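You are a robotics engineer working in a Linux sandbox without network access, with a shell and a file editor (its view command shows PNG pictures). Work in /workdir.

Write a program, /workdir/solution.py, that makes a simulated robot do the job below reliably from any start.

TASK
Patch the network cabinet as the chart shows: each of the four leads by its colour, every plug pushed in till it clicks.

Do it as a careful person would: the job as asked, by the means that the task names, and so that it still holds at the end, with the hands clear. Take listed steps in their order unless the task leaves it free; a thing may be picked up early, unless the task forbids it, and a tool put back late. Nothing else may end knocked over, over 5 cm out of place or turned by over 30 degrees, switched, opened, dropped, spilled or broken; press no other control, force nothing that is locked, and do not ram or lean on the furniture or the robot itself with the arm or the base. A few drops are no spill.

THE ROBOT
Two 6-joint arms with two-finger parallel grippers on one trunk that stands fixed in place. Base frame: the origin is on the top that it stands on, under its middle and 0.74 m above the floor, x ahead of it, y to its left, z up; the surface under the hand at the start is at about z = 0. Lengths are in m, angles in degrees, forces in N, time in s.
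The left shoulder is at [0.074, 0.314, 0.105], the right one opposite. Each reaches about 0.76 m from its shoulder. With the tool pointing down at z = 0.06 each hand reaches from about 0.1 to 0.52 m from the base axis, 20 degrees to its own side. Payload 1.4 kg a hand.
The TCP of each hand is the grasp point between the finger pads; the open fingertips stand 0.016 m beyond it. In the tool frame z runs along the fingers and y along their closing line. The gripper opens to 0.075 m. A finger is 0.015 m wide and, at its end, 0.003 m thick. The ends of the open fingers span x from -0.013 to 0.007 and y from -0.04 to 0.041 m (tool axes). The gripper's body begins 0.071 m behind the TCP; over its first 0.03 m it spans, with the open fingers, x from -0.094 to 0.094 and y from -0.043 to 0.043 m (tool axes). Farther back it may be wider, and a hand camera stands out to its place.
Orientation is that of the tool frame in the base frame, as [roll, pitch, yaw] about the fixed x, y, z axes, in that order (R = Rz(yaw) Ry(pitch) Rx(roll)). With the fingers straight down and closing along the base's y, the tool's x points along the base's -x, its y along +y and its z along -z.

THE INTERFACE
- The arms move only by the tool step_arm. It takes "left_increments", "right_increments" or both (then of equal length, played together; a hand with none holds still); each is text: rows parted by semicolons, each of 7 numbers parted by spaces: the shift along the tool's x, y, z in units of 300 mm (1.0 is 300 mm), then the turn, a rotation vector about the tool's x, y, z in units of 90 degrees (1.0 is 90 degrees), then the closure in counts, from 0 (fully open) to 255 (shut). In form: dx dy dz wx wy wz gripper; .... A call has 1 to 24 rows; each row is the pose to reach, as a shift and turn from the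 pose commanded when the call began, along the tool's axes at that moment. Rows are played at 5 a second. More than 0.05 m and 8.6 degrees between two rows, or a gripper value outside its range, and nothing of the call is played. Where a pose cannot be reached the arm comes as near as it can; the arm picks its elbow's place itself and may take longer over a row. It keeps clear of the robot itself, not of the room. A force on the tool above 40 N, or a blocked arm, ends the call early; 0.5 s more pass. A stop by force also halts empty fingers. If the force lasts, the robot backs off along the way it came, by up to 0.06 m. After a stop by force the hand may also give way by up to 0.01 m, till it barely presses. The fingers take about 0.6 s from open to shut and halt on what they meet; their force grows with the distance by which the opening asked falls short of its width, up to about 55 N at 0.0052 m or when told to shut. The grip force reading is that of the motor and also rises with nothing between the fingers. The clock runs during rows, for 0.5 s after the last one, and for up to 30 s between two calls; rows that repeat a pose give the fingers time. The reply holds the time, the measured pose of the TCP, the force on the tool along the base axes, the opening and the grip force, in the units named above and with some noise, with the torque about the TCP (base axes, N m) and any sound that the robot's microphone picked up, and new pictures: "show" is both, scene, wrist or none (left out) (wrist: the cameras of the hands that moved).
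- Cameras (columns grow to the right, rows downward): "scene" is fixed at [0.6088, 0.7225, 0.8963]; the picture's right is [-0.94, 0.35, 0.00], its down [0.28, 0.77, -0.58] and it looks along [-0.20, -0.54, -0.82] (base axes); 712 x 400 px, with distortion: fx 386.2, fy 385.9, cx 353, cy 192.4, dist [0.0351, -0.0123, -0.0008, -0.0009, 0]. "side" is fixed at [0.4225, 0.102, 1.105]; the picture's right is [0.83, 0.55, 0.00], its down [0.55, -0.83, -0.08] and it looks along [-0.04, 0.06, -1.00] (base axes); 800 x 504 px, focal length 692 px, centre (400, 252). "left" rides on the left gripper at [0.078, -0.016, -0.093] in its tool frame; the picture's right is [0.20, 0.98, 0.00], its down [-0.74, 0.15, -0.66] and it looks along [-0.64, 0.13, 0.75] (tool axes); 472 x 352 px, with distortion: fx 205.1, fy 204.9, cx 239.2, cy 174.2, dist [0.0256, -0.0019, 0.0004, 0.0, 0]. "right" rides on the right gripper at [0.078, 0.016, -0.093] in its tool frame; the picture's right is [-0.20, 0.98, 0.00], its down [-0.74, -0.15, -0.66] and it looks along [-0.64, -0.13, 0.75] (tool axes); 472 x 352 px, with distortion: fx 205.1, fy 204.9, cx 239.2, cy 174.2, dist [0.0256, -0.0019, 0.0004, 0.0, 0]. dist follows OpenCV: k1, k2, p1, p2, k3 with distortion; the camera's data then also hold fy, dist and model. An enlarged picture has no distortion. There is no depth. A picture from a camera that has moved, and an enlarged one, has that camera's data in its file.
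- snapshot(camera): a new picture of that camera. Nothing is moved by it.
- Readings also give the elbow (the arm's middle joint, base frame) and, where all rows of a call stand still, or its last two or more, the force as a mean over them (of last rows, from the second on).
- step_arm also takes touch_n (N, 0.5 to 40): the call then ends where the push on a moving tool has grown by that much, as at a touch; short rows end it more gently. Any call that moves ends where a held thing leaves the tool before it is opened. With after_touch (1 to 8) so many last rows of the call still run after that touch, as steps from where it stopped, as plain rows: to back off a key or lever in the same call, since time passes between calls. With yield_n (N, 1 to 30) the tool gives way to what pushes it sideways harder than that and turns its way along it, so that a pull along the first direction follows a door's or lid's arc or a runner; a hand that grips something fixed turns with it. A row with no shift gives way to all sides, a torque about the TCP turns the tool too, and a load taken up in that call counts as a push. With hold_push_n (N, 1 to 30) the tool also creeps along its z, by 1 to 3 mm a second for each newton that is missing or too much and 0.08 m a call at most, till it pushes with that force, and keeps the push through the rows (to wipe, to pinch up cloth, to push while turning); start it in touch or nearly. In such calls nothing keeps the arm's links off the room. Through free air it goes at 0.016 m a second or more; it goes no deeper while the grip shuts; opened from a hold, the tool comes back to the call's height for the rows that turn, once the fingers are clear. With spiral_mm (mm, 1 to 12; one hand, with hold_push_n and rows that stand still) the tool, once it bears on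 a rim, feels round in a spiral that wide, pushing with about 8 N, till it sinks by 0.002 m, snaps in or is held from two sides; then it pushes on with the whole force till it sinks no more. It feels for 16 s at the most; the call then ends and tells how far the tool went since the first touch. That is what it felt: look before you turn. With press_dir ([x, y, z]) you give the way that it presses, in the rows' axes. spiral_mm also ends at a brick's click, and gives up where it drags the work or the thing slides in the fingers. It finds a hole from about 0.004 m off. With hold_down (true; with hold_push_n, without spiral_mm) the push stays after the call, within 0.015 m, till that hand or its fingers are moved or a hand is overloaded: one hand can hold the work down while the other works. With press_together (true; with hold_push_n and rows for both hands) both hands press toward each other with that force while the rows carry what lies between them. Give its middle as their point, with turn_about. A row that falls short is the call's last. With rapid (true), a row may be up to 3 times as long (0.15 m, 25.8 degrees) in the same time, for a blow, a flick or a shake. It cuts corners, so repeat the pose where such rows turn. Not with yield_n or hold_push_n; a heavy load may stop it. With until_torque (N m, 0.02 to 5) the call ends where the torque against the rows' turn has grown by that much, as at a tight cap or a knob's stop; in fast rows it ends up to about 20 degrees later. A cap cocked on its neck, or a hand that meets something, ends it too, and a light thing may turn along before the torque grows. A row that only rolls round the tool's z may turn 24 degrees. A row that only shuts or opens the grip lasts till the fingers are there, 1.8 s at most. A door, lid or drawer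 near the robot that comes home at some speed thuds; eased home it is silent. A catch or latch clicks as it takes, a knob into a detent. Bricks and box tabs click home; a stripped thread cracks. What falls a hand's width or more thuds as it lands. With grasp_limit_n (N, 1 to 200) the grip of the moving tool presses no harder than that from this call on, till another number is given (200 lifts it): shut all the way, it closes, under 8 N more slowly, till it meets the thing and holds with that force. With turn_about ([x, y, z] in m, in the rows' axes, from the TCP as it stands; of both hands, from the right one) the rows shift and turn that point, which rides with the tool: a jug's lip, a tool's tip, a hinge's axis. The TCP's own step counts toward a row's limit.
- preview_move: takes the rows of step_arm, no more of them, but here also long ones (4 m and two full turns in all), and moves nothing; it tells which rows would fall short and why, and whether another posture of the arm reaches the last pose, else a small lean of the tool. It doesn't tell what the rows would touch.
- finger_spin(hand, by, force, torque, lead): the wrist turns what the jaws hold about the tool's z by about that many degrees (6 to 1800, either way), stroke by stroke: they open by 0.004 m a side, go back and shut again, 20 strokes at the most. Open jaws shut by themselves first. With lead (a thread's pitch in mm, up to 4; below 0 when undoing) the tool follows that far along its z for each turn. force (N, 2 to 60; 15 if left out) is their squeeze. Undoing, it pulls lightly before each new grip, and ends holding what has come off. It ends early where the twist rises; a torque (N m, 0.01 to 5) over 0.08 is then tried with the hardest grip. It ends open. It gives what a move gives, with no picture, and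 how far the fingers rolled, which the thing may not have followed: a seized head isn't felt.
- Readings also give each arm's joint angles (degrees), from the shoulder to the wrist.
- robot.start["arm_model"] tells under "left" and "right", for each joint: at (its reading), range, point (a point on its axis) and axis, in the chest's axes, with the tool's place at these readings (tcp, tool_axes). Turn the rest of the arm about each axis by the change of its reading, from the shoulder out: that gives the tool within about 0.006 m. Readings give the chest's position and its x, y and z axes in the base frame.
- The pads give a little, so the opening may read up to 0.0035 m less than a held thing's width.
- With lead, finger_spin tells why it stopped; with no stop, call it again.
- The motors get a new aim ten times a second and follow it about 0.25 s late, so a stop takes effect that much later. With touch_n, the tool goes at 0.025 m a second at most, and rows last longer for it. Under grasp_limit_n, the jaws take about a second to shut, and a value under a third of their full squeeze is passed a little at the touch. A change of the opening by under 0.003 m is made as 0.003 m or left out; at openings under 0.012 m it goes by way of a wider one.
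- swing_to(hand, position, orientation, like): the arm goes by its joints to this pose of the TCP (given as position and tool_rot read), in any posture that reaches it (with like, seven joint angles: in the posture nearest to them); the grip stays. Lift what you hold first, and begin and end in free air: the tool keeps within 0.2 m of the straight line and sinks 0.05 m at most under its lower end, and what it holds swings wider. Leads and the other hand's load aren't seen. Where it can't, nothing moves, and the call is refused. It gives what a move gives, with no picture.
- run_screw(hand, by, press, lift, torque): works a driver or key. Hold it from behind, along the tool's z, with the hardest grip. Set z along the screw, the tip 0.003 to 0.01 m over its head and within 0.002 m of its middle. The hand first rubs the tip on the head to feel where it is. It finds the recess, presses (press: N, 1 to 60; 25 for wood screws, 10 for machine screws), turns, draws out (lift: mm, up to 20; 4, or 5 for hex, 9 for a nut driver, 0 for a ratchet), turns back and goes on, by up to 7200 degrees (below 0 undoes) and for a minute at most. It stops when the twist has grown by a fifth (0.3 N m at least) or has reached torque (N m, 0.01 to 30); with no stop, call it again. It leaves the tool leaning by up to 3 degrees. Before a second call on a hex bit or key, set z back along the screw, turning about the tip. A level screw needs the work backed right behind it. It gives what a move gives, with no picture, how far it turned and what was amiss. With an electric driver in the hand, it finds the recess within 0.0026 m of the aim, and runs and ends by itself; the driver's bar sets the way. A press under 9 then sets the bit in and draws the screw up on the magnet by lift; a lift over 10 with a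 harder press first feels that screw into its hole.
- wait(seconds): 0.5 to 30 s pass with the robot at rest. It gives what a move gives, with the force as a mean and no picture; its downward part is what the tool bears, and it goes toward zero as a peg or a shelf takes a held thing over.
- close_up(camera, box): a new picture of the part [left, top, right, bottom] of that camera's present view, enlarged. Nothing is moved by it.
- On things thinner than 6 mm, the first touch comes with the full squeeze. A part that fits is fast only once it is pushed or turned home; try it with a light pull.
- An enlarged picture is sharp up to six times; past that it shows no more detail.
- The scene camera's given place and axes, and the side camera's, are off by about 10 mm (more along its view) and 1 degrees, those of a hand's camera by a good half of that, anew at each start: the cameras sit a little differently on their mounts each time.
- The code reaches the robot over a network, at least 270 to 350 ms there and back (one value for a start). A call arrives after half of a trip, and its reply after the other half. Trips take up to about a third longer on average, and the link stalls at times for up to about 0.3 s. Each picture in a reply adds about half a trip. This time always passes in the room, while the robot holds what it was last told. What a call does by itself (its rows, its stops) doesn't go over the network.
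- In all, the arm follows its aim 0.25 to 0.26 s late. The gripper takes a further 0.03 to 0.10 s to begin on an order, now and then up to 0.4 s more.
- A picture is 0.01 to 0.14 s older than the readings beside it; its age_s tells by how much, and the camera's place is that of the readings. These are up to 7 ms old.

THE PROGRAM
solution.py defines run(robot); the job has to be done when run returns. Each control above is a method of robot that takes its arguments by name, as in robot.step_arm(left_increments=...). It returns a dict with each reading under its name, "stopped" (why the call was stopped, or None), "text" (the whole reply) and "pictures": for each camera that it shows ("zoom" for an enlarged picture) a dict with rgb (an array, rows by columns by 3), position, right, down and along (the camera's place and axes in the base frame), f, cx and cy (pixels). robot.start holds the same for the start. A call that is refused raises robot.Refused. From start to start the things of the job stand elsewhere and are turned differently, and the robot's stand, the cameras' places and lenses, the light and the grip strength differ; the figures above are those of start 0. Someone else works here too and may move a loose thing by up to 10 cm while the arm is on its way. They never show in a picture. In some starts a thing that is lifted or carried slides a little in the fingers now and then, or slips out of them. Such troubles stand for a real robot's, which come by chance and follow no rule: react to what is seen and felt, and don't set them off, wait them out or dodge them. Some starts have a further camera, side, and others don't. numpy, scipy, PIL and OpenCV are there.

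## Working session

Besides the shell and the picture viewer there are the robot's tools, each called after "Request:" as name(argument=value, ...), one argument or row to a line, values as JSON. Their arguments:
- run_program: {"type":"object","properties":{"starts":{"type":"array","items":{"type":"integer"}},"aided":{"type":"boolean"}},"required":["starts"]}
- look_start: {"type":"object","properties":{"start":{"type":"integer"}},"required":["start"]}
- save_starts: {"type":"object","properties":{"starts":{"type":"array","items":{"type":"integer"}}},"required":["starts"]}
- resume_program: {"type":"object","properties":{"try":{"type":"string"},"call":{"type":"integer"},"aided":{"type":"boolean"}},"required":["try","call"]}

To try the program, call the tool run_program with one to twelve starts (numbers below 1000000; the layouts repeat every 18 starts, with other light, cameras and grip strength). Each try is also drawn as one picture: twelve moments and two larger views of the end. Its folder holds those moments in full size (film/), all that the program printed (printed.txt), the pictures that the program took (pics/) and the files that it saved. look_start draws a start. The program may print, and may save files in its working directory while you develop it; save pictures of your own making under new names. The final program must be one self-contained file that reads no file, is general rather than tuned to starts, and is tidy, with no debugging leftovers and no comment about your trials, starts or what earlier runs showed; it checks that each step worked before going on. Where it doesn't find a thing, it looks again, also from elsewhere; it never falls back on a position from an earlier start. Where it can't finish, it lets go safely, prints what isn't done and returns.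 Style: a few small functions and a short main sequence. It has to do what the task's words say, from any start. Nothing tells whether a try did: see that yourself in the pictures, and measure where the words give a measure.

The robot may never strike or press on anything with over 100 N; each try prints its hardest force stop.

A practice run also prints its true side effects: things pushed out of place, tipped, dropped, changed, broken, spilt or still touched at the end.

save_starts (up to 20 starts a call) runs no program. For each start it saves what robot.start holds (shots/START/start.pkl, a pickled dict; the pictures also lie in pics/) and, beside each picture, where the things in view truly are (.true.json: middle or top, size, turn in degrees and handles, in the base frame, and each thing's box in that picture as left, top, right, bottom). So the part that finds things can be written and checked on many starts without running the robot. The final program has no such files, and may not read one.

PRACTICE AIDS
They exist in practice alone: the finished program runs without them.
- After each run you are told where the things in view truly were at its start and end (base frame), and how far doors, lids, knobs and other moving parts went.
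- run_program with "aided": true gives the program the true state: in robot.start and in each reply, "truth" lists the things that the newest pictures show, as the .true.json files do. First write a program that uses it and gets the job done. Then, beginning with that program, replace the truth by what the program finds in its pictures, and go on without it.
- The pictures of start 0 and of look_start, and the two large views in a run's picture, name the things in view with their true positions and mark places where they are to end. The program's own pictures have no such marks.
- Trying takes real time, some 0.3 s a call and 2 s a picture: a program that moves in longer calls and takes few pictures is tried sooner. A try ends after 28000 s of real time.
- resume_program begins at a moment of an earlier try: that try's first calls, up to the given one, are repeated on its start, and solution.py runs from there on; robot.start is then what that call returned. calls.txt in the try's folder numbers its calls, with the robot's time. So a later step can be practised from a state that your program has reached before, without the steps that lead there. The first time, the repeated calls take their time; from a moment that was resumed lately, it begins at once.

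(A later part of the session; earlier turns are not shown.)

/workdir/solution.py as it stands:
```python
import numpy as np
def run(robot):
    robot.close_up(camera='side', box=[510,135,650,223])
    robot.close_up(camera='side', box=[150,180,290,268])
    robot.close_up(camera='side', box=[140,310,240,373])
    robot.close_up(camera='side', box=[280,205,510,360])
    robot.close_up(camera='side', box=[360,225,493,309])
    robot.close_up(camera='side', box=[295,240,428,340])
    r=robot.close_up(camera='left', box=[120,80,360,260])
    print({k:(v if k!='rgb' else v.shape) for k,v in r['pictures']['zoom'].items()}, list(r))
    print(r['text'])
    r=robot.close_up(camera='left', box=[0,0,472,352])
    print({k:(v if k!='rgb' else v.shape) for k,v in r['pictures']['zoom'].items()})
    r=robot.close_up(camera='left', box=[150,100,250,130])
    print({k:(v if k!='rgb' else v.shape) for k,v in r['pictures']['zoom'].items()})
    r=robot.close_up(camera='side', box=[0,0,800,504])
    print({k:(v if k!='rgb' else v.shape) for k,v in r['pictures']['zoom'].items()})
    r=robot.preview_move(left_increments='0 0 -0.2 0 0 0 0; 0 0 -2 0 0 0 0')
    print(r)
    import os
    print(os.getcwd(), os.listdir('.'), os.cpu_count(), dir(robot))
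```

```bash
cd /workdir; ls -la runs/002_start0 runs/002_start0/pics; cat runs/002_start0/calls.txt; cat > tmp/mont.py <<'E'
import sys, cv2, numpy as np
def mont(files, out, cols=3, w=None):
    ims=[cv2.imread(f) if isinstance(f,str) else f for f in files]
    if w: ims=[cv2.resize(i,(w,int(i.shape[0]*w/i.shape[1])),interpolation=cv2.INTER_AREA if i.shape[1]>w else cv2.INTER_CUBIC) for i in ims]
    H=max(i.shape[0] for i in ims);W=max(i.shape[1] for i in ims)
    rows=(len(ims)+cols-1)//cols
    S=np.zeros((rows*H,cols*W,3),np.uint8)
    for k,i in enumerate(ims):
        i=i.copy()
        if isinstance(files[k],str): cv2.putText(i,files[k].split('/')[-1][:-4],(3,14),0,0.5,(255,0,255),1)
        S[k//cols*H:k//cols*H+i.shape[0],k%cols*W:k%cols*W+i.shape[1]]=i
    cv2.imwrite(out,S)
if __name__=='__main__':
    mont(sys.argv[4:],sys.argv[1],int(sys.argv[2]),int(sys.argv[3]) or None)
E
python3 tmp/mont.py tmp/m.png 2 0 $(ls runs/002_start0/pics/*zoom*.png | head -6)
```

```text
runs/002_start0:
total 904
drwxr-xr-x 4 agent agent   4096 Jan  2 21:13 .
drwxr-xr-x 3 agent agent   4096 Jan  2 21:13 ..
-rw-r--r-- 1 agent agent    193 Jan  1  1970 calls.txt
drwxr-xr-x 2 agent agent   4096 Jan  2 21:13 film
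-rw-r--r-- 1 agent agent 893439 Jan  1  1970 film.png
drwxr-xr-x 2 agent agent   4096 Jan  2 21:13 pics
-rw-r--r-- 1 agent agent   2092 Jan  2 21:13 printed.txt
-rw-r--r-- 1 agent agent   1146 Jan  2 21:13 solution.py

runs/002_start0/pics:
total 5600
drwxr-xr-x 2 agent agent   4096 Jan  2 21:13 .
drwxr-xr-x 4 agent agent   4096 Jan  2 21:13 ..
-rw-r--r-- 1 agent agent    271 Jan  1  1970 000_left.json
-rw-r--r-- 1 agent agent 270648 Jan  1  1970 000_left.png
-rw-r--r-- 1 agent agent    272 Jan  1  1970 000_right.json
-rw-r--r-- 1 agent agent 264308 Jan  1  1970 000_right.png
-rw-r--r-- 1 agent agent    277 Jan  1  1970 000_scene.json
-rw-r--r-- 1 agent agent 378884 Jan  1  1970 000_scene.png
-rw-r--r-- 1 agent agent    194 Jan  1  1970 000_side.json
-rw-r--r-- 1 agent agent 525690 Jan  1  1970 000_side.png
-rw-r--r-- 1 agent agent    196 Jan  1  1970 001_zoom.json
-rw-r--r-- 1 agent agent 472030 Jan  1  1970 001_zoom.png
-rw-r--r-- 1 agent agent    196 Jan  1  1970 002_zoom.json
-rw-r--r-- 1 agent agent 481897 Jan  1  1970 002_zoom.png
-rw-r--r-- 1 agent agent    197 Jan  1  1970 003_zoom.json
-rw-r--r-- 1 agent agent 466598 Jan  1  1970 003_zoom.png
-rw-r--r-- 1 agent agent    195 Jan  1  1970 004_zoom.json
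-rw-r--r-- 1 agent agent 509710 Jan  1  1970 004_zoom.png
-rw-r--r-- 1 agent agent    195 Jan  1  1970 005_zoom.json
-rw-r--r-- 1 agent agent 471811 Jan  1  1970 005_zoom.png
-rw-r--r-- 1 agent agent    194 Jan  1  1970 006_zoom.json
-rw-r--r-- 1 agent agent 484714 Jan  1  1970 006_zoom.png
-rw-r--r-- 1 agent agent    197 Jan  1  1970 007_zoom.json
-rw-r--r-- 1 agent agent 260583 Jan  1  1970 007_zoom.png
-rw-r--r-- 1 agent agent    196 Jan  1  1970 008_zoom.json
-rw-r--r-- 1 agent agent 275693 Jan  1  1970 008_zoom.png
-rw-r--r-- 1 agent agent    197 Jan  1  1970 009_zoom.json
-rw-r--r-- 1 agent agent 246335 Jan  1  1970 009_zoom.png
-rw-r--r-- 1 agent agent    194 Jan  1  1970 010_zoom.json
-rw-r--r-- 1 agent agent 526568 Jan  1  1970 010_zoom.png
1 0.2 s close_up
2 0.7 s close_up
3 1.1 s close_up
4 1.6 s close_up
5 2.1 s close_up
6 2.6 s close_up
7 3.1 s close_up
8 3.6 s close_up
9 4.0 s close_up
10 4.5 s close_up
11 5.0 s preview_move
```

View /workdir/tmp/m.png

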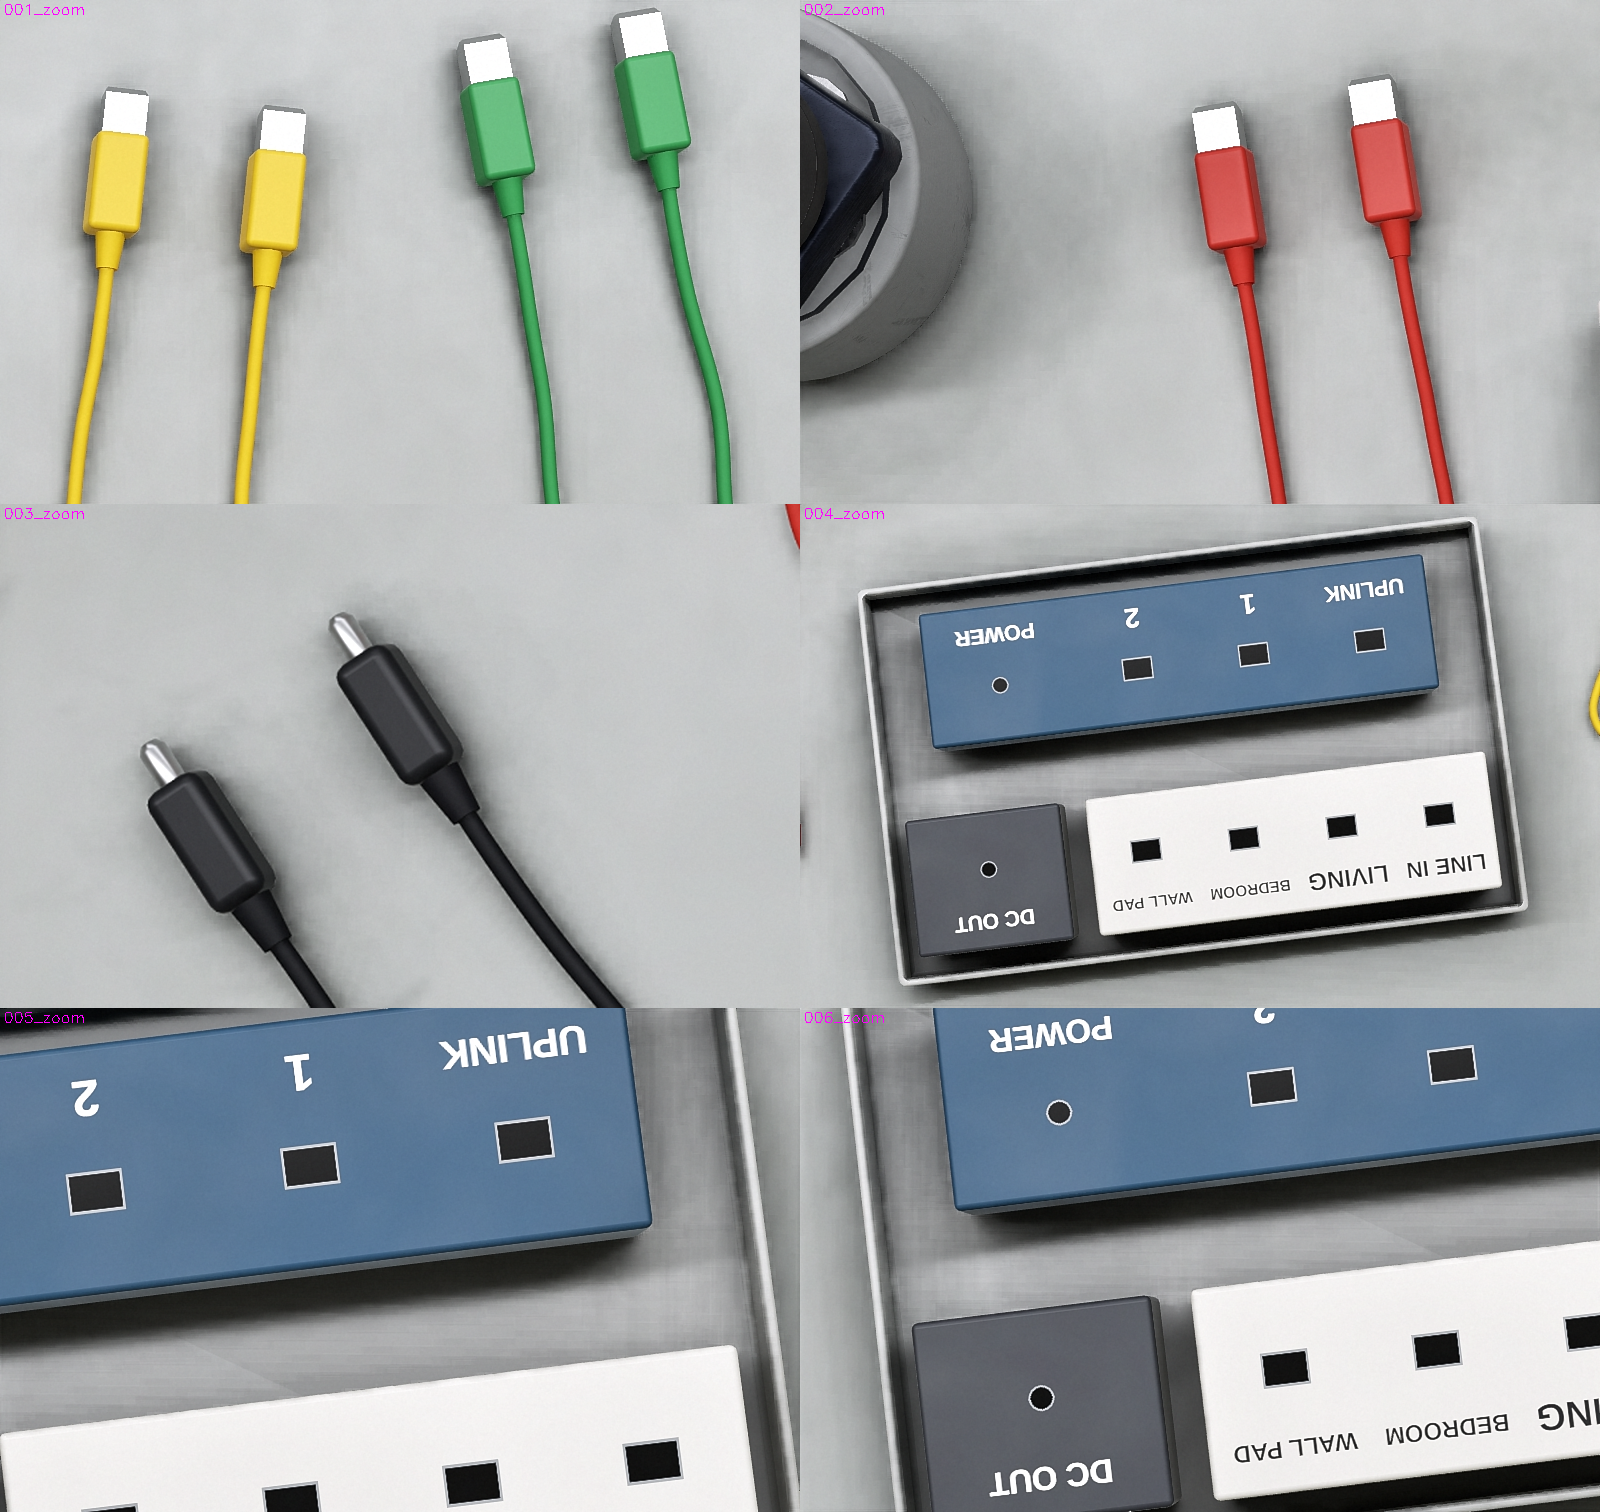

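```bash
cd /workdir; mkdir -p dev; cat > dev/kin.py <<'E'
import numpy as np
from scipy.spatial.transform import Rotation as Ro
BASE={'left':np.array([0.06,0.3,0.105]),'right':np.array([0.06,-0.3,0.105])}
LO=np.array([-148,-88,2,-88,2,-118.]);HI=np.array([173,118,175,88,178,118.])
def Rx(a): return Ro.from_rotvec([a,0,0]).as_matrix()
def Ry(a): return Ro.from_rotvec([0,a,0]).as_matrix()
def Rz(a): return Ro.from_rotvec([0,0,a]).as_matrix()
T0=np.array([[0,0,1.],[0,1,0],[-1,0,0]])
def fk(h,q,links=False):
    s=1 if h=='right' else -1
    q=np.radians(q)
    R=Rz(s*q[0]);p=BASE[h]+R@[0.02,0,0];P=[p]
    R=R@Ry(q[1]);p=p+R@[0,0,0.264];P.append(p)
    R=R@Ry(q[2]-np.pi/2);p=p+R@[0.245,0,0.06];P.append(p)
    R=R@Ry(q[3]);p=p+R@[0.074,0,0];P.append(p)
    R=R@Rz(-s*(q[4]-np.pi/2))@Rx(s*q[5]);p=p+R@[0.1663,0,-0.044]
    return (p,R@T0,P) if links else (p,R@T0)
def ik(h,p,R):
    s=1 if h=='right' else -1
    W=p-0.044*R[:,0]-0.1663*R[:,2]-BASE[h]
    a=np.arctan2(W[1],W[0])
    z=Rz(-a)@R[:,2]
    pitch=np.arctan2(-z[2],z[0]); 
    if pitch<-np.pi/2: pitch+=2*np.pi
    yaw=np.arcsin(np.clip(z[1],-1,1))
    r=np.hypot(W[0],W[1])-0.02-0.074*np.cos(pitch);hh=W[2]+0.074*np.sin(pitch)
    d=np.hypot(r,hh);L1=0.264;L2=np.hypot(.245,.06)
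    c=(d*d-L1*L1-L2*L2)/(2*L1*L2)
    if abs(c)>1: return None
    e=np.arccos(c)
    q2=np.arctan2(r,hh)-np.arctan2(L2*np.sin(e),L1+L2*np.cos(e))
    q3=e+np.arctan2(.06,.245)
    q4=pitch-q2-(q3-np.pi/2)
    M=(Rz(a)@Ry(pitch)@Rz(yaw)).T@R@T0.T
    q6=np.arctan2(M[2,1],M[1,1])
    return np.degrees([s*a,q2,q3,q4,np.pi/2-s*yaw,s*q6])
def margin(h,p,R):
    q=ik(h,p,R)
    return -99 if q is None else min((q-LO).min(),(HI-q).min())
def tool(az,tilt):
    """camera side toward azimuth az; tilt>0: body side down (camera up)"""
    a=np.radians(az);t=np.radians(tilt)
    n=np.array([np.cos(a),np.sin(a),0]);dn=np.array([0,0,-1.])
    z=np.cos(t)*dn+np.sin(t)*n;x=np.cos(t)*n-np.sin(t)*dn
    return np.column_stack([x,np.cross(z,x),z])
E
cat > tmp/feas.py <<'E'
import sys;sys.path.insert(0,'dev')
from kin import *
import pickle,json,glob
s=pickle.load(open('shots/0/start.pkl','rb'))
for h in('left','right'):
    q=np.delete(s[h+'_joint angles'],2);p,R=fk(h,q);print(p,s[h+'_position'],Ro.from_matrix(R).as_euler('xyz',degrees=True),ik(h,p,R),q)
for i in range(18):
    th={}
    for f in glob.glob(f'shots/{i}/pics/*.true.json'):
        for t in json.load(open(f))['things']: th[(t['name'],tuple(t['centre']))]=t
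    cab=[t for t in th.values() if 'cabinet' in t['name']][0]
    y=np.radians(cab['yaw']);u=np.array([np.cos(y),np.sin(y),0]);v=np.array([-np.sin(y),np.cos(y),0]);c=np.array(cab['centre'])
    ch=[t for t in th.values() if 'chart' in t['name']][0];d=np.array(ch['centre'])-c
    print('start',i,'chart uv',round(d@u,2),round(d@v,2),ch['yaw']-cab['yaw'],'bases',[(round((BASE[h]-c)@u,2),round((BASE[h]-c)@v,2)) for h in BASE])
    for h in BASE:
        out=[]
        for beta in (0,25,50):
            m=[margin(h,c+u*a+v*b+[0,0,dz],tool(cab['yaw']-90,-beta)) for a in(-.11,0,.11) for b in(-.035,.035) for dz in(.04,.08)]
            out.append(int(min(m)))
        print('   insert',h,out)
    for k,t in sorted(th.items()):
        if 'plug' not in t['name']: continue
        p=np.array(t['centre']);d=p-c
        az=t['yaw']-90
        o=[]
        for h in BASE:
            ok=[al for al in range(0,46,5) if margin(h,p,tool(az,al))>3]
            okT=[al for al in range(0,46,5) if margin(h,p,tool(az+180,-al))>3]
            o.append(f"{h[0]} N{(ok[0],ok[-1]) if ok else '-'} T{(okT[0],okT[-1]) if okT else '-'}")
        print('    ',t['name'][:6],'uv %.2f %.2f'%(d@u,d@v),t['yaw']-cab['yaw'],'|'.join(o))
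E
python3 tmp/feas.py | sed 's/np.float64//g'
```

```text
[0.21730648 0.51170714 0.13105763] [0.2173, 0.5118, 0.131] [ 1.79436343e+02 -1.49297434e-01 -1.79597957e+02] [-46.2   4.1  99.   76.6  90.5 -45.8] [-46.2   4.1  99.   76.6  90.5 -45.8]
[ 0.30668015 -0.29777775  0.13013252] [0.3068, -0.2979, 0.1306] [ 1.79599482e+02 -9.79042608e-02 -1.79400007e+02] [ 0.3  4.1 99.2 76.8 89.6 -0.3] [ 0.3  4.1 99.2 76.8 89.6 -0.3]
start 0 chart uv -0.02 0.3 2.0 bases [((0.13), (-0.34)), ((0.52), (0.11))]
   insert left [-99, 32, 25]
   insert right [-99, -99, -99]
     black  uv 0.36 0.07 27.0 l N(0, 5) T-|r N(0, 45) T(0, 25)
     black  uv 0.32 0.05 27.0 l N(0, 10) T-|r N(0, 45) T(0, 30)
     green  uv -0.35 -0.16 2.0 l N- T(0, 5)|r N- T-
     green  uv -0.39 -0.16 2.0 l N- T-|r N- T-
     red pl uv 0.25 -0.14 3.0 l N(0, 45) T-|r N(35, 45) T(0, 45)
     red pl uv 0.21 -0.14 3.0 l N(0, 45) T-|r N(20, 45) T(0, 45)
     yellow uv -0.24 -0.15 -14.0 l N(0, 40) T(0, 35)|r N- T-
     yellow uv -0.28 -0.14 -14.0 l N(0, 25) T(0, 30)|r N- T-
start 1 chart uv -0.09 0.25 1.0 bases [((-0.65), (-0.29)), ((-0.06), (-0.19))]
   insert left [-99, -99, -99]
   insert right [16, 29, 15]
     black  uv 0.22 -0.13 16.0 l N- T-|r N(0, 45) T(0, 45)
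     black  uv 0.26 -0.12 16.0 l N- T-|r N(0, 45) T(0, 45)
     green  uv -0.36 -0.18 40.0 l N(0, 45) T(0, 45)|r N(0, 35) T-
     green  uv -0.33 -0.16 40.0 l N(0, 45) T(0, 45)|r N(0, 40) T-
     red pl uv 0.26 0.02 8.0 l N- T-|r N(0, 30) T(0, 10)
     red pl uv 0.22 0.01 8.0 l N- T-|r N(0, 35) T(0, 5)
     yellow uv -0.24 -0.12 31.0 l N(0, 45) T(0, 45)|r N(0, 45) T-
     yellow uv -0.20 -0.09 31.0 l N(0, 45) T(0, 45)|r N(0, 45) T-
start 2 chart uv 0.04 0.3 -26.0 bases [((0.04), (-0.37)), ((0.57), (-0.08))]
   insert left [-7, 37, 31]
   insert right [-99, -99, -99]
     black  uv 0.34 -0.16 -13.0 l N(0, 20) T-|r N(0, 45) T(0, 45)
     black  uv 0.30 -0.15 -13.0 l N(0, 25) T-|r N(0, 45) T(0, 45)
     green  uv -0.28 -0.10 -11.0 l N(0, 20) T(0, 0)|r N- T-
     green  uv -0.32 -0.09 -11.0 l N(0, 10) T(0, 5)|r N- T-
     red pl uv 0.24 -0.12 1.0 l N(0, 30) T-|r N(0, 45) T(0, 45)
     red pl uv 0.20 -0.12 1.0 l N(0, 30) T-|r N(0, 45) T(0, 45)
     yellow uv -0.21 0.07 -10.0 l N- T-|r N- T-
     yellow uv -0.25 0.07 -10.0 l N- T-|r N- T-
start 3 chart uv -0.08 0.34 -6.0 bases [((0.16), (-0.32)), ((0.59), (0.11))]
   insert left [-99, 30, 23]
   insert right [-99, -99, -99]
     black  uv 0.38 0.05 -19.0 l N(0, 5) T-|r N(0, 45) T(0, 45)
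     black  uv 0.34 0.06 -19.0 l N(0, 5) T-|r N(0, 45) T(0, 45)
     green  uv -0.22 -0.04 -25.0 l N(0, 15) T(0, 25)|r N- T-
     green  uv -0.26 -0.02 -25.0 l N- T-|r N- T-
     red pl uv 0.30 -0.07 13.0 l N(0, 35) T-|r N(0, 45) T(0, 45)
     red pl uv 0.26 -0.07 13.0 l N(0, 40) T-|r N(0, 45) T(0, 45)
     yellow uv -0.18 -0.13 -14.0 l N(0, 40) T(0, 30)|r N- T-
     yellow uv -0.22 -0.12 -14.0 l N(0, 30) T(0, 35)|r N- T-
start 4 chart uv -0.15 0.25 20.0 bases [((-0.38), (-0.42)), ((0.17), (-0.19))]
   insert left [-99, -99, -99]
   insert right [12, 28, 16]
     black  uv 0.28 -0.07 46.0 l N- T-|r N(0, 45) T(0, 35)
     black  uv 0.31 -0.04 46.0 l N- T-|r N(0, 45) T(0, 40)
     green  uv -0.32 -0.07 -9.0 l N(0, 15) T-|r N(0, 10) T(0, 20)
     green  uv -0.36 -0.06 -9.0 l N(0, 15) T-|r N- T-
     red pl uv 0.30 0.07 20.0 l N- T-|r N(0, 40) T-
     red pl uv 0.26 0.06 20.0 l N- T-|r N(0, 40) T-
     yellow uv -0.19 -0.14 -3.0 l N(0, 25) T-|r N(0, 45) T(0, 45)
     yellow uv -0.23 -0.14 -3.0 l N(0, 25) T-|r N(0, 45) T(0, 45)
start 5 chart uv -0.0 0.28 15.0 bases [((-0.59), (-0.11)), ((-0.06), (-0.4))]
   insert left [-99, -99, -99]
   insert right [-99, 33, 37]
     black  uv 0.22 -0.14 16.0 l N- T-|r N(0, 30) T(0, 10)
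     black  uv 0.27 -0.13 16.0 l N- T-|r N(0, 20) T(0, 15)
     green  uv -0.32 -0.18 53.0 l N- T(0, 45)|r N(0, 20) T-
     green  uv -0.29 -0.15 53.0 l N- T(0, 45)|r N(0, 20) T-
     red pl uv 0.21 0.06 7.0 l N- T-|r N- T-
     red pl uv 0.25 0.06 7.0 l N- T-|r N- T-
     yellow uv -0.14 -0.24 27.0 l N- T(0, 45)|r N(0, 45) T-
start 6 chart uv -0.05 0.28 -11.0 bases [((-0.55), (0.18)), ((-0.14), (-0.25))]
   insert left [-99, -99, -99]
   insert right [8, 33, 15]
     black  uv 0.32 -0.12 1.0 l N- T-|r N(0, 10) T(0, 25)
     black  uv 0.36 -0.12 1.0 l N- T-|r N- T(0, 0)
     green  uv -0.35 0.04 11.0 l N(25, 45) T(0, 45)|r N(0, 20) T-
     green  uv -0.31 0.04 11.0 l N(15, 45) T(0, 45)|r N(0, 20) T-
     red pl uv 0.20 -0.04 30.0 l N- T-|r N(0, 45) T(0, 45)
     red pl uv 0.24 -0.02 30.0 l N- T-|r N(0, 45) T(0, 45)
     yellow uv -0.23 0.06 26.0 l N- T(0, 45)|r N(0, 25) T-
     yellow uv -0.19 0.08 26.0 l N- T(0, 45)|r N(0, 20) T-
start 7 chart uv -0.0 0.29 10.0 bases [((-0.52), (0.05)), ((-0.08), (-0.36))]
   insert left [-99, -99, -99]
   insert right [-8, 35, 28]
     black  uv 0.30 0.07 -37.0 l N- T-|r N- T-
     black  uv 0.34 0.05 -37.0 l N- T-|r N- T-
     green  uv -0.40 -0.07 -3.0 l N(5, 45) T(0, 45)|r N(0, 10) T-
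     green  uv -0.35 -0.07 -3.0 l N(0, 45) T(0, 45)|r N(0, 15) T-
     red pl uv 0.08 -0.18 27.0 l N- T-|r N(0, 45) T(0, 15)
     red pl uv 0.12 -0.16 27.0 l N- T-|r N(0, 45) T(0, 20)
     yellow uv -0.24 -0.05 12.0 l N(0, 45) T(0, 45)|r N(0, 20) T-
     yellow uv -0.19 -0.04 12.0 l N(0, 45) T(0, 45)|r N(0, 20) T-
start 8 chart uv -0.09 0.28 -12.0 bases [((0.13), (-0.34)), ((0.59), (0.04))]
   insert left [-12, 33, 24]
   insert right [-99, -99, -99]
     black  uv 0.30 -0.19 -14.0 l N(0, 45) T-|r N- T(0, 45)
     black  uv 0.26 -0.18 -14.0 l N(0, 45) T-|r N- T(0, 45)
     green  uv -0.34 -0.11 16.0 l N- T-|r N- T-
     green  uv -0.38 -0.12 16.0 l N- T-|r N- T-
     red pl uv 0.24 -0.11 -1.0 l N(0, 35) T-|r N(0, 45) T(0, 45)
     red pl uv 0.20 -0.11 -1.0 l N(0, 40) T-|r N(0, 45) T(0, 45)
     yellow uv -0.21 -0.01 -19.0 l N(0, 5) T(0, 10)|r N- T-
     yellow uv -0.25 0.00 -19.0 l N- T(0, 5)|r N- T-
start 9 chart uv -0.11 0.24 27.0 bases [((-0.5), (-0.21)), ((0.06), (-0.41))]
   insert left [-99, -99, -99]
   insert right [-99, 31, 39]
     black  uv 0.30 -0.05 22.0 l N- T-|r N(0, 15) T-
     black  uv 0.34 -0.04 22.0 l N- T-|r N(0, 5) T-
     green  uv -0.28 -0.19 17.0 l N(0, 45) T(0, 45)|r N(0, 10) T-
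     green  uv -0.24 -0.17 16.0 l N(0, 45) T(0, 45)|r N(0, 15) T-
     red pl uv 0.20 -0.16 13.0 l N- T-|r N(0, 35) T-
     red pl uv 0.24 -0.15 13.0 l N- T-|r N(0, 35) T-
     yellow uv -0.08 -0.26 16.0 l N(0, 45) T(0, 45)|r N(0, 45) T-
     yellow uv -0.04 -0.25 16.0 l N(0, 45) T(0, 45)|r N(0, 45) T-
start 10 chart uv -0.08 0.3 24.0 bases [((-0.53), (-0.14)), ((0.03), (-0.35))]
   insert left [-99, -99, -99]
   insert right [1, 39, 26]
     black  uv 0.33 0.03 13.0 l N- T-|r N(0, 0) T-
     black  uv 0.37 0.04 13.0 l N- T-|r N- T-
     green  uv -0.28 -0.16 30.0 l N(5, 45) T(0, 45)|r N(0, 20) T-
     green  uv -0.24 -0.14 30.0 l N(0, 45) T(0, 45)|r N(0, 20) T-
     red pl uv 0.18 0.14 13.0 l N- T-|r N- T-
     red pl uv 0.23 0.15 13.0 l N- T-|r N- T-
     yellow uv -0.13 -0.29 39.0 l N- T(0, 45)|r N(0, 45) T-
     yellow uv -0.10 -0.26 39.0 l N- T(0, 45)|r N(0, 45) T-
start 11 chart uv 0.0 0.33 4.0 bases [((-0.55), (0.07)), ((-0.07), (-0.28))]
   insert left [-99, -99, -99]
   insert right [10, 38, 18]
     black  uv 0.33 -0.07 4.0 l N- T-|r N(0, 15) T(0, 10)
     black  uv 0.37 -0.07 4.0 l N- T-|r N(0, 0) T(0, 15)
     green  uv -0.24 -0.16 44.0 l N- T(0, 45)|r N(0, 40) T-
     green  uv -0.21 -0.13 44.0 l N- T(0, 45)|r N(0, 45) T-
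     red pl uv 0.25 -0.02 18.0 l N- T-|r N(0, 25) T(0, 20)
     red pl uv 0.30 -0.00 18.0 l N- T-|r N(0, 15) T(0, 25)
     yellow uv -0.28 0.05 -1.0 l N(0, 45) T(0, 45)|r N(0, 15) T-
     yellow uv -0.24 0.05 -1.0 l N(0, 45) T(0, 45)|r N(0, 15) T-
start 12 chart uv -0.08 0.32 -10.0 bases [((-0.58), (0.08)), ((-0.13), (-0.32))]
   insert left [-99, -99, -99]
   insert right [-3, 33, 22]
     black  uv 0.27 -0.04 3.0 l N- T-|r N(0, 0) T-
     black  uv 0.31 -0.04 3.0 l N- T-|r N- T(0, 0)
     green  uv -0.27 -0.08 -13.0 l N(0, 45) T(0, 45)|r N(0, 40) T-
     green  uv -0.23 -0.09 -13.0 l N(0, 45) T(0, 45)|r N(0, 40) T-
     red pl uv 0.21 0.04 39.0 l N- T-|r N(0, 5) T(0, 20)
     red pl uv 0.25 0.06 39.0 l N- T-|r N- T-
     yellow uv -0.24 0.07 11.0 l N(0, 45) T(0, 45)|r N(0, 10) T-
     yellow uv -0.20 0.08 11.0 l N(0, 45) T(0, 45)|r N(0, 10) T-
start 13 chart uv -0.12 0.26 -1.0 bases [((0.04), (-0.31)), ((0.46), (0.11))]
   insert left [8, 40, 21]
   insert right [-99, -99, -99]
     black  uv 0.33 0.03 8.0 l N(0, 5) T-|r N(0, 45) T(0, 45)
     black  uv 0.29 0.03 8.0 l N(0, 10) T-|r N(0, 45) T(0, 45)
     green  uv -0.27 -0.20 -35.0 l N(0, 45) T(0, 45)|r N- T-
     green  uv -0.30 -0.17 -29.0 l N(0, 45) T(0, 45)|r N- T-
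     red pl uv 0.21 -0.16 -13.0 l N(0, 45) T-|r N- T(0, 45)
     red pl uv 0.17 -0.15 -13.0 l N(0, 45) T-|r N- T(0, 45)
     yellow uv -0.14 -0.14 14.0 l N(0, 40) T-|r N- T-
     yellow uv -0.19 -0.17 19.0 l N(0, 40) T-|r N- T-
start 14 chart uv -0.05 0.33 18.0 bases [((-0.48), (-0.14)), ((0.08), (-0.33))]
   insert left [-99, -99, -99]
   insert right [0, 36, 24]
     black  uv 0.30 -0.02 34.0 l N- T-|r N(0, 35) T(0, 15)
     black  uv 0.33 0.00 34.0 l N- T-|r N(0, 30) T(0, 20)
     green  uv -0.36 -0.10 33.0 l N(0, 45) T(0, 40)|r N- T-
     green  uv -0.33 -0.08 33.0 l N(0, 45) T(0, 45)|r N- T-
     red pl uv 0.26 0.04 53.0 l N- T-|r N(0, 40) T(0, 35)
     red pl uv 0.29 0.07 53.0 l N- T-|r N(0, 25) T(0, 35)
     yellow uv -0.22 -0.16 10.0 l N(0, 45) T(0, 45)|r N(0, 30) T-
     yellow uv -0.18 -0.15 10.0 l N(0, 45) T(0, 45)|r N(0, 30) T-
start 15 chart uv -0.07 0.27 8.0 bases [((-0.65), (-0.31)), ((-0.05), (-0.27))]
   insert left [-99, -99, -99]
   insert right [12, 37, 17]
     black  uv 0.35 0.01 -36.0 l N- T-|r N- T-
     black  uv 0.31 0.04 -36.0 l N- T-|r N- T-
     green  uv -0.28 -0.07 -23.0 l N(0, 5) T-|r N(0, 45) T(0, 20)
     green  uv -0.32 -0.05 -23.0 l N(0, 10) T-|r N(0, 45) T(0, 25)
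     red pl uv 0.17 -0.22 10.0 l N- T-|r N(0, 45) T(0, 40)
     red pl uv 0.21 -0.22 10.0 l N- T-|r N(0, 45) T(0, 40)
     yellow uv -0.21 -0.19 25.0 l N(0, 45) T(0, 45)|r N(0, 45) T-
     yellow uv -0.17 -0.17 25.0 l N(0, 45) T(0, 45)|r N(0, 45) T-
start 16 chart uv -0.05 0.28 14.0 bases [((-0.55), (-0.06)), ((-0.05), (-0.4))]
   insert left [-99, -99, -99]
   insert right [-99, 33, 37]
     black  uv 0.21 -0.15 5.0 l N- T-|r N(0, 25) T-
     black  uv 0.25 -0.14 5.0 l N- T-|r N(0, 20) T-
     green  uv -0.35 -0.04 -10.0 l N(0, 45) T(0, 20)|r N(0, 0) T-
     green  uv -0.31 -0.05 -10.0 l N(0, 45) T(0, 25)|r N(0, 10) T-
     red pl uv 0.26 -0.05 28.0 l N- T-|r N(0, 10) T(0, 20)
     red pl uv 0.30 -0.03 30.0 l N- T-|r N- T(0, 5)
     yellow uv -0.26 -0.20 26.0 l N- T(0, 45)|r N(0, 30) T-
     yellow uv -0.22 -0.18 26.0 l N- T(0, 45)|r N(0, 30) T-
start 17 chart uv -0.1 0.3 1.0 bases [((-0.58), (-0.16)), ((0.02), (-0.2))]
   insert left [-99, -99, -99]
   insert right [16, 28, 13]
     black  uv 0.29 -0.02 23.0 l N- T-|r N(0, 45) T(0, 35)
     black  uv 0.33 -0.00 23.0 l N- T-|r N(0, 45) T(0, 40)
     green  uv -0.39 -0.10 29.0 l N(0, 45) T(0, 45)|r N(0, 15) T-
     green  uv -0.35 -0.08 29.0 l N(0, 45) T(0, 45)|r N(0, 20) T-
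     red pl uv 0.25 -0.11 -18.0 l N- T-|r N(0, 45) T-
     red pl uv 0.21 -0.10 -18.0 l N- T-|r N(0, 45) T-
     yellow uv -0.23 -0.09 -13.0 l N(0, 40) T(0, 10)|r N(0, 45) T(0, 30)
     yellow uv -0.28 -0.08 -13.0 l N(0, 45) T(0, 5)|r N(0, 45) T(0, 35)
```

```bash
cd /workdir; cat > dev/ex.py <<'E'
import pickle, time, json
def unit(v): return np.asarray(v,float)/np.linalg.norm(v)
def rotvec(R): return Ro.from_matrix(R).as_rotvec()
def rot(v): return Ro.from_rotvec(v).as_matrix()
LOG=[]
class Arm:
    def __init__(s,robot,h,cmd=None):
        s.r=robot;s.h=h;s.read(robot.start);s.cp,s.cR=s.p.copy(),s.R.copy();s.g=0
    def read(s,o):
        s.o=o;h=s.h
        s.p=np.array(o[h+'_position']);s.R=Ro.from_euler('xyz',o[h+'_tool_rot'],degrees=True).as_matrix()
        s.q=np.delete(o[h+'_joint angles'],2);s.f=np.array(o[h+'_contact_force']);s.gap=o[h+'_finger_gap']
    def say(s,tag):
        o=s.o
        extra={k:v for k,v in o.items() if k not in('text','pictures','truth','time','stopped') and not k.startswith(('left_','right_','chest'))}
        print(tag,'t',o['time'],'p',s.p,'err',np.round((s.p-s.cp)*1e3,1),np.round(np.degrees(rotvec(s.R@s.cR.T)),1),'F',s.f,'gap',s.gap,o[s.h+'_grip_force'],'q',s.q,o['stopped'] or '',extra or '')
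    def play(s,poses,**kw):
        rows=[]
        for p,R in poses:
            rows.append(' '.join('%.5f'%v for v in [*(s.cR.T@(p-s.cp)/.3),*(rotvec(s.cR.T@R)/(np.pi/2))])+' %d'%s.g)
        o=s.r.step_arm(**{s.h+'_increments':';'.join(rows)},**kw);s.read(o)
        s.cp,s.cR=poses[-1]
        s.say('play')
        if o['stopped']: s.cp,s.cR=s.p.copy(),s.R.copy()
        return o
    def line(s,p,R=None,step=.03,turn=7,hold=0,**kw):
        R=s.cR if R is None else R;p=np.array(p,float)
        w=rotvec(s.cR.T@R);n=int(max(np.linalg.norm(p-s.cp)/step,np.degrees(np.linalg.norm(w))/turn))+1
        P=[(s.cp+(p-s.cp)*k/n,s.cR@rot(w*k/n)) for k in range(1,n+1)]
        P+=[P[-1]]*hold
        for i in range(0,len(P),24):
            o=s.play(P[i:i+24],**kw)
            if o['stopped']: break
        return o
    def by(s,d,**kw): return s.line(s.cp+np.array(d),**kw)
    def swing(s,p,R):
        o=s.r.swing_to(hand=s.h,position=[float(v) for v in p],orientation=[float(v) for v in Ro.from_matrix(R).as_euler('xyz',degrees=True)])
        s.read(o);s.cp,s.cR=np.array(p,float),R;s.say('swing')
    def grip(s,gap,**kw):
        s.g=int(np.clip(255*(1-gap/.075),0,255));return s.play([(s.cp,s.cR)]*2,**kw)
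def project(c,P):
    d=np.asarray(P,float)-c['position']
    return np.stack([c['cx']+c['f']*(d@c['right'])/(d@c['along']),c['cy']+c['f']*(d@c['down'])/(d@c['along'])],-1)
def zoom(robot,cam,c,P,z):
    h,w=c['rgb'].shape[:2];u=project(c,P) if len(P)==3 else np.array(P)
    u=np.clip(u,[w/z/2,h/z/2],[w-w/z/2,h-h/z/2])
    return robot.close_up(camera=cam,box=[float(v) for v in(u[0]-w/z/2,u[1]-h/z/2,u[0]+w/z/2,u[1]+h/z/2)])
np.set_printoptions(suppress=True,linewidth=250)
E
cat > dev/mk.sh <<'E'
#!/bin/bash
cat /workdir/dev/kin.py /workdir/dev/ex.py $1 > /workdir/solution.py
E
chmod +x dev/mk.sh
cat > dev/e1.py <<'E'
def run(robot):
    side=robot.start['pictures']['side']
    A=Arm(robot,'left');A.say('start')
    c=np.array([.308,.108,0]);yaw=-135
    u=Rz(np.radians(yaw))[:,0];v=Rz(np.radians(yaw))[:,1]
    A.swing([.38,.33,.10],tool(190,0))
    zoom(robot,'side',side,A.p+[0.02,0,.06],2.4)
    zoom(robot,'side',side,A.p+[0.0,0,.02],5.5)
    robot.snapshot(camera='left')
    A.grip(.014)
    robot.snapshot(camera='left')
    zoom(robot,'left',robot.start['pictures']['left'],[232,150],4)
    A.line(A.cp,tool(260,0))
    zoom(robot,'side',side,A.p+[0.0,0,.06],2.4)
    A.grip(.075)
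    zoom(robot,'side',side,A.p+[0.0,0,.06],2.4)
    L=[]
    for du,dv,z,daz,t in [(0,-.03,.16,0,0),(0,0,.12,0,30),(-.07,0,.10,0,20),(.07,0,.10,0,20),(0,-.03,.10,0,-20),(0,-.03,.10,40,0),(0,-.03,.10,-40,0),(0,.035,.10,0,-50),(0,-.035,.10,0,-50),(-.1,0,.10,0,-30),(.1,0,.10,0,-30)]:
        p=c+du*u+dv*v+[0,0,z];R=tool(yaw-90+daz,t)
        print(margin('left',p,R))
        if margin('left',p,R)<2: continue
        o=A.line(p,R,show='wrist')
        cam=o['pictures']['left']
        zoom(robot,'left',cam,c+[0,0,.04],1.6)
        L.append({k:v for k,v in o.items() if k!='pictures'})
    pickle.dump(L,open('log.pkl','wb'))
    print(o['truth'])
E
dev/mk.sh dev/e1.py
```

```text
(no output)
```

Request:
run_program(
  starts=[13],
  aided=true,
)

```text
start 13: the program ran to its end; ended at 38 s after 27 calls; force stops 0; side effects: none; picture: runs/003_start13/film.png
truly, at the start (base frame, m): yellow lead middle [0.411, 0.289, 0.005]; yellow plug middle [0.32, 0.359, 0.006], turned -116.0 degrees; yellow plug middle [0.307, 0.312, 0.006], turned -121.0 degrees; green lead middle [0.404, 0.336, 0.003]; green plug middle [0.403, 0.444, 0.006], turned -164.0 degrees; green plug middle [0.36, 0.438, 0.006], turned -170.0 degrees; red lead middle [0.123, -0.012, 0.003]; red plug middle [0.085, 0.091, 0.006], turned -148.0 degrees; red plug middle [0.048, 0.068, 0.006], turned -148.0 degrees; black lead middle [0.194, -0.198, 0.003]; black plug middle [0.122, -0.117, 0.006], turned -127.0 degrees; black plug middle [0.096, -0.152, 0.006], turned -127.0 degrees; network cabinet middle [0.308, 0.108, 0.021], turned -135.0 degrees; patch chart middle [0.577, 0.011, 0.133], turned -136.0 degrees
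truly, at the end (base frame, m): yellow lead middle [0.411, 0.289, 0.005]; yellow plug middle [0.32, 0.359, 0.006], turned -116.0 degrees; yellow plug middle [0.307, 0.312, 0.006], turned -121.0 degrees; green lead middle [0.404, 0.336, 0.003]; green plug middle [0.403, 0.444, 0.006], turned -164.0 degrees; green plug middle [0.36, 0.438, 0.006], turned -170.0 degrees; red lead middle [0.123, -0.012, 0.003]; red plug middle [0.085, 0.091, 0.006], turned -148.0 degrees; red plug middle [0.048, 0.068, 0.006], turned -148.0 degrees; black lead middle [0.194, -0.198, 0.003]; black plug middle [0.122, -0.117, 0.006], turned -127.0 degrees; black plug middle [0.096, -0.152, 0.006], turned -127.0 degrees; network cabinet middle [0.308, 0.108, 0.021], turned -135.0 degrees; patch chart middle [0.577, 0.011, 0.133], turned -136.0 degrees
0.9] gap 0.075 0.1 q [ 17.   -0.3 112.5  40.6  76.2 -24.5]  {"left joints allow a turn about the tool's z of": [90.0, -150.0]}
49.44337856081271
play t 36.9 p [0.2381 0.0377 0.1025] err [0.8 0.4 2.5] [-0.3  0.1 -0.5] F [-1.3  3.7 -1.3] gap 0.075 0.1 q [ 57.3  -7.4 119.   38.8  95.6  10.4]  {"left joints allow a turn about the tool's z of": [130.0, -110.0]}
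[{'name': 'yellow lead', 'centre': [0.411, 0.289, 0.005], 'corners': [[0.466, 0.244, 0.003], [0.479, 0.278, 0.003], [0.341, 0.349, 0.007], [0.328, 0.3, 0.006]], 'top_z': 0.007}, {'name': 'yellow plug', 'centre': [0.32, 0.359, 0.006], 'size': [0.014, 0.012, 0.051], 'yaw': -116.0, 'tilt': 88, 'foot_top_z': [0.0, 0.013]}, {'name': 'yellow plug', 'centre': [0.307, 0.312, 0.006], 'size': [0.014, 0.012, 0.051], 'yaw': -121.0, 'tilt': 90, 'foot_top_z': [0.0, 0.012]}, {'name': 'green lead', 'centre': [0.404, 0.336, 0.003], 'corners': [[0.436, 0.274, 0.002], [0.41, 0.422, 0.006], [0.364, 0.415, 0.006], [0.398, 0.268, 0.002]], 'top_z': 0.006}, {'name': 'green plug', 'centre': [0.403, 0.444, 0.006], 'size': [0.014, 0.012, 0.051], 'yaw': -164.0, 'tilt': 90, 'foot_top_z': [0.0, 0.012]}, {'name': 'green plug', 'centre': [0.36, 0.438, 0.006], 'size': [0.014, 0.012, 0.051], 'yaw': -170.0, 'tilt': 90, 'foot_top_z': [0.0, 0.012]}, {'name': 'red lead', 'centre': [0.123, -0.012, 0.003], 'corners': [[0.173, -0.06, 0.002], [0.098, 0.071, 0.006], [0.06, 0.048, 0.006], [0.144, -0.076, 0.002]], 'top_z': 0.006}, {'name': 'red plug', 'centre': [0.085, 0.091, 0.006], 'size': [0.014, 0.012, 0.051], 'yaw': -148.0, 'tilt': 90, 'foot_top_z': [0.0, 0.012]}, {'name': 'red plug', 'centre': [0.048, 0.068, 0.006], 'size': [0.014, 0.012, 0.051], 'yaw': -148.0, 'tilt': 90, 'foot_top_z': [0.0, 0.012]}, {'name': 'black lead', 'centre': [0.194, -0.198, 0.003], 'corners': [[0.236, -0.252, 0.002], [0.259, -0.22, 0.002], [0.139, -0.13, 0.006], [0.113, -0.165, 0.006]], 'top_z': 0.006}, {'name': 'black plug', 'centre': [0.122, -0.117, 0.006], 'size': [0.012, 0.012, 0.048], 'yaw': -127.0, 'tilt': 90, 'foot_top_z': [0.0, 0.012]}, {'name': 'black plug', 'centre': [0.096, -0.152, 0.006], 'size': [0.012, 0.012, 0.048], 'yaw':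 -127.0, 'tilt': 90, 'foot_top_z': [0.0, 0.012]}, {'name': 'network cabinet', 'centre': [0.308, 0.108, 0.021], 'size': [0.3, 0.19, 0.042], 'yaw': -135.0, 'tilt': 0, 'foot_top_z': [0.0, 0.042]}, {'name': 'patch chart', 'centre': [0.577, 0.011, 0.133], 'size': [0.42, 0.193, 0.265], 'yaw': -136.0, 'tilt': 0, 'foot_top_z': [0.0, 0.265]}]
```

```bash
cd /workdir; ls runs runs/*13/pics | grep -v json
```

```text
runs:
002_start0
003_start13

runs/003_start13/pics:
000_left.png
000_right.png
000_scene.png
000_side.png
002_zoom.png
003_zoom.png
004_left.png
006_left.png
007_zoom.png
010_zoom.png
013_zoom.png
014_left.png
016_zoom.png
017_left.png
018_zoom.png
019_left.png
021_zoom.png
022_left.png
023_zoom.png
024_left.png
026_zoom.png
027_left.png
028_zoom.png
029_left.png
030_zoom.png
032_left.png
033_zoom.png
```

```bash
cd /workdir; cut -c1-190 runs/003_start13/printed.txt | head -32; cd runs/003_start13/pics; python3 /workdir/tmp/mont.py /workdir/tmp/m.png 2 0 002_zoom.png 003_zoom.png 010_zoom.png 013_zoom.png; python3 /workdir/tmp/mont.py /workdir/tmp/m2.png 4 0 004_left.png 006_left.png 007_zoom.png 014_left.png 016_zoom.png 018_zoom.png 021_zoom.png 023_zoom.png 026_zoom.png 028_zoom.png 030_zoom.png 033_zoom.png
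```

```text
start t 0.0 p [0.3986 0.2969 0.1286] err [0. 0. 0.] [0. 0. 0.] F [-1.3 -0.7 -0.1] gap 0.075 0.1 q [ 0.3 24.7 73.6 81.5 89.7  0.6]  {'arm_model': {'left': {'at': [0.29, 24.73, 0.0, 73.57, 81.
swing t 1.1 p [0.3796 0.3304 0.0998] err [-0.4  0.4 -0.2] [-0.1  0.2 -0.2] F [ 4.4 -0.1  1. ] gap 0.075 0.0 q [-6.  20.8 85.6 73.8 89.8  3.7]  
play t 4.6 p [0.3791 0.3301 0.0994] err [-0.9  0.1 -0.6] [-0.1  0.2 -0.3] F [3.7 0.3 0.4] gap 0.0144 0.1 q [-6.  20.7 85.9 73.6 89.9  3.8]  {"left joints allow a turn about the tool's z of":
play t 8.8 p [0.379  0.3294 0.1   ] err [-1.  -0.6  0. ] [ 0.   0.2 -0.6] F [4.5 1.  1.4] gap 0.0144 0.0 q [-12.5  14.1  94.3  71.7  90.   67. ]  {"left joints allow a turn about the tool's 
play t 11.1 p [0.3795 0.3298 0.1003] err [-0.5 -0.2  0.3] [ 0.   0.1 -0.4] F [1.  1.2 0. ] gap 0.075 0.1 q [-12.5  14.2  94.2  71.7  90.   67.1]  {"left joints allow a turn about the tool's 
3.1466247661835496
play t 16.1 p [0.2875 0.1294 0.1606] err [0.7 0.2 0.6] [-0.1 -0.   0.4] F [ 1.1 -2.   0.8] gap 0.075 0.0 q [37.9 12.7 82.3 84.9 89.9 -6.7]  {"left joints allow a turn about the tool's z of":
-24.853883406247064
-9.765179325757657
-7.8473988927882345
37.62001211532154
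play t 18.5 p [0.2865 0.1298 0.0996] err [-0.3  0.6 -0.4] [0.3 0.1 0.1] F [ 2.  -0.9  0.4] gap 0.075 0.0 q [ 36.6  -5.8 115.7  50.6  87.3  -7.9]  {"left joints allow a turn about the tool's 
17.160685293339114
play t 21.5 p [0.2876 0.1289 0.0996] err [ 0.8 -0.3 -0.4] [-0.1 -0.3 -0.4] F [-3.1  1.5 -1.5] gap 0.075 0.1 q [32.9 11.1 98.1 70.5 90.1 27.5]  {"left joints allow a turn about the tool's z o
17.449056825340406
play t 25.6 p [0.2868 0.1291 0.0989] err [ 0.  -0.1 -1.1] [0.2 0.2 0.4] F [ 2.  -1.6  1.1] gap 0.075 0.1 q [ 43.   10.   99.7  70.6  90.  -41.6]  {"left joints allow a turn about the tool's 
39.81328954336726
play t 29.3 p [0.331  0.0838 0.0987] err [-1.7  0.5 -1.3] [ 0.3  0.4 -0.5] F [ 1.9 -1.7  0.6] gap 0.075 0.1 q [ 35.9 -14.9 135.1  10.7  82.7  -6.1]  {"left joints allow a turn about the tool
29.631391330098467
play t 31.5 p [0.2845 0.1314 0.0994] err [ 1.2 -1.3 -0.6] [-0.3 -0.1  0.4] F [ 2.  -2.7  1.6] gap 0.075 0.1 q [ 32.6 -32.8 145.6  17.6  80.7  -7.6]  {"left joints allow a turn about the tool
47.29242095974832
play t 33.9 p [0.3807 0.179  0.1002] err [2.  0.3 0.2] [-0.3  0.   0.1] F [-3.6  1.3 -0.9] gap 0.075 0.1 q [ 17.   -0.3 112.5  40.6  76.2 -24.5]  {"left joints allow a turn about the tool's 
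49.44337856081271
play t 36.9 p [0.2381 0.0377 0.1025] err [0.8 0.4 2.5] [-0.3  0.1 -0.5] F [-1.3  3.7 -1.3] gap 0.075 0.1 q [ 57.3  -7.4 119.   38.8  95.6  10.4]  {"left joints allow a turn about the tool's 
[{'name': 'yellow lead', 'centre': [0.411, 0.289, 0.005], 'corners': [[0.466, 0.244, 0.003], [0.479, 0.278, 0.003], [0.341, 0.349, 0.007], [0.328, 0.3, 0.006]], 'top_z': 0.007}, {'name': 'ye
```

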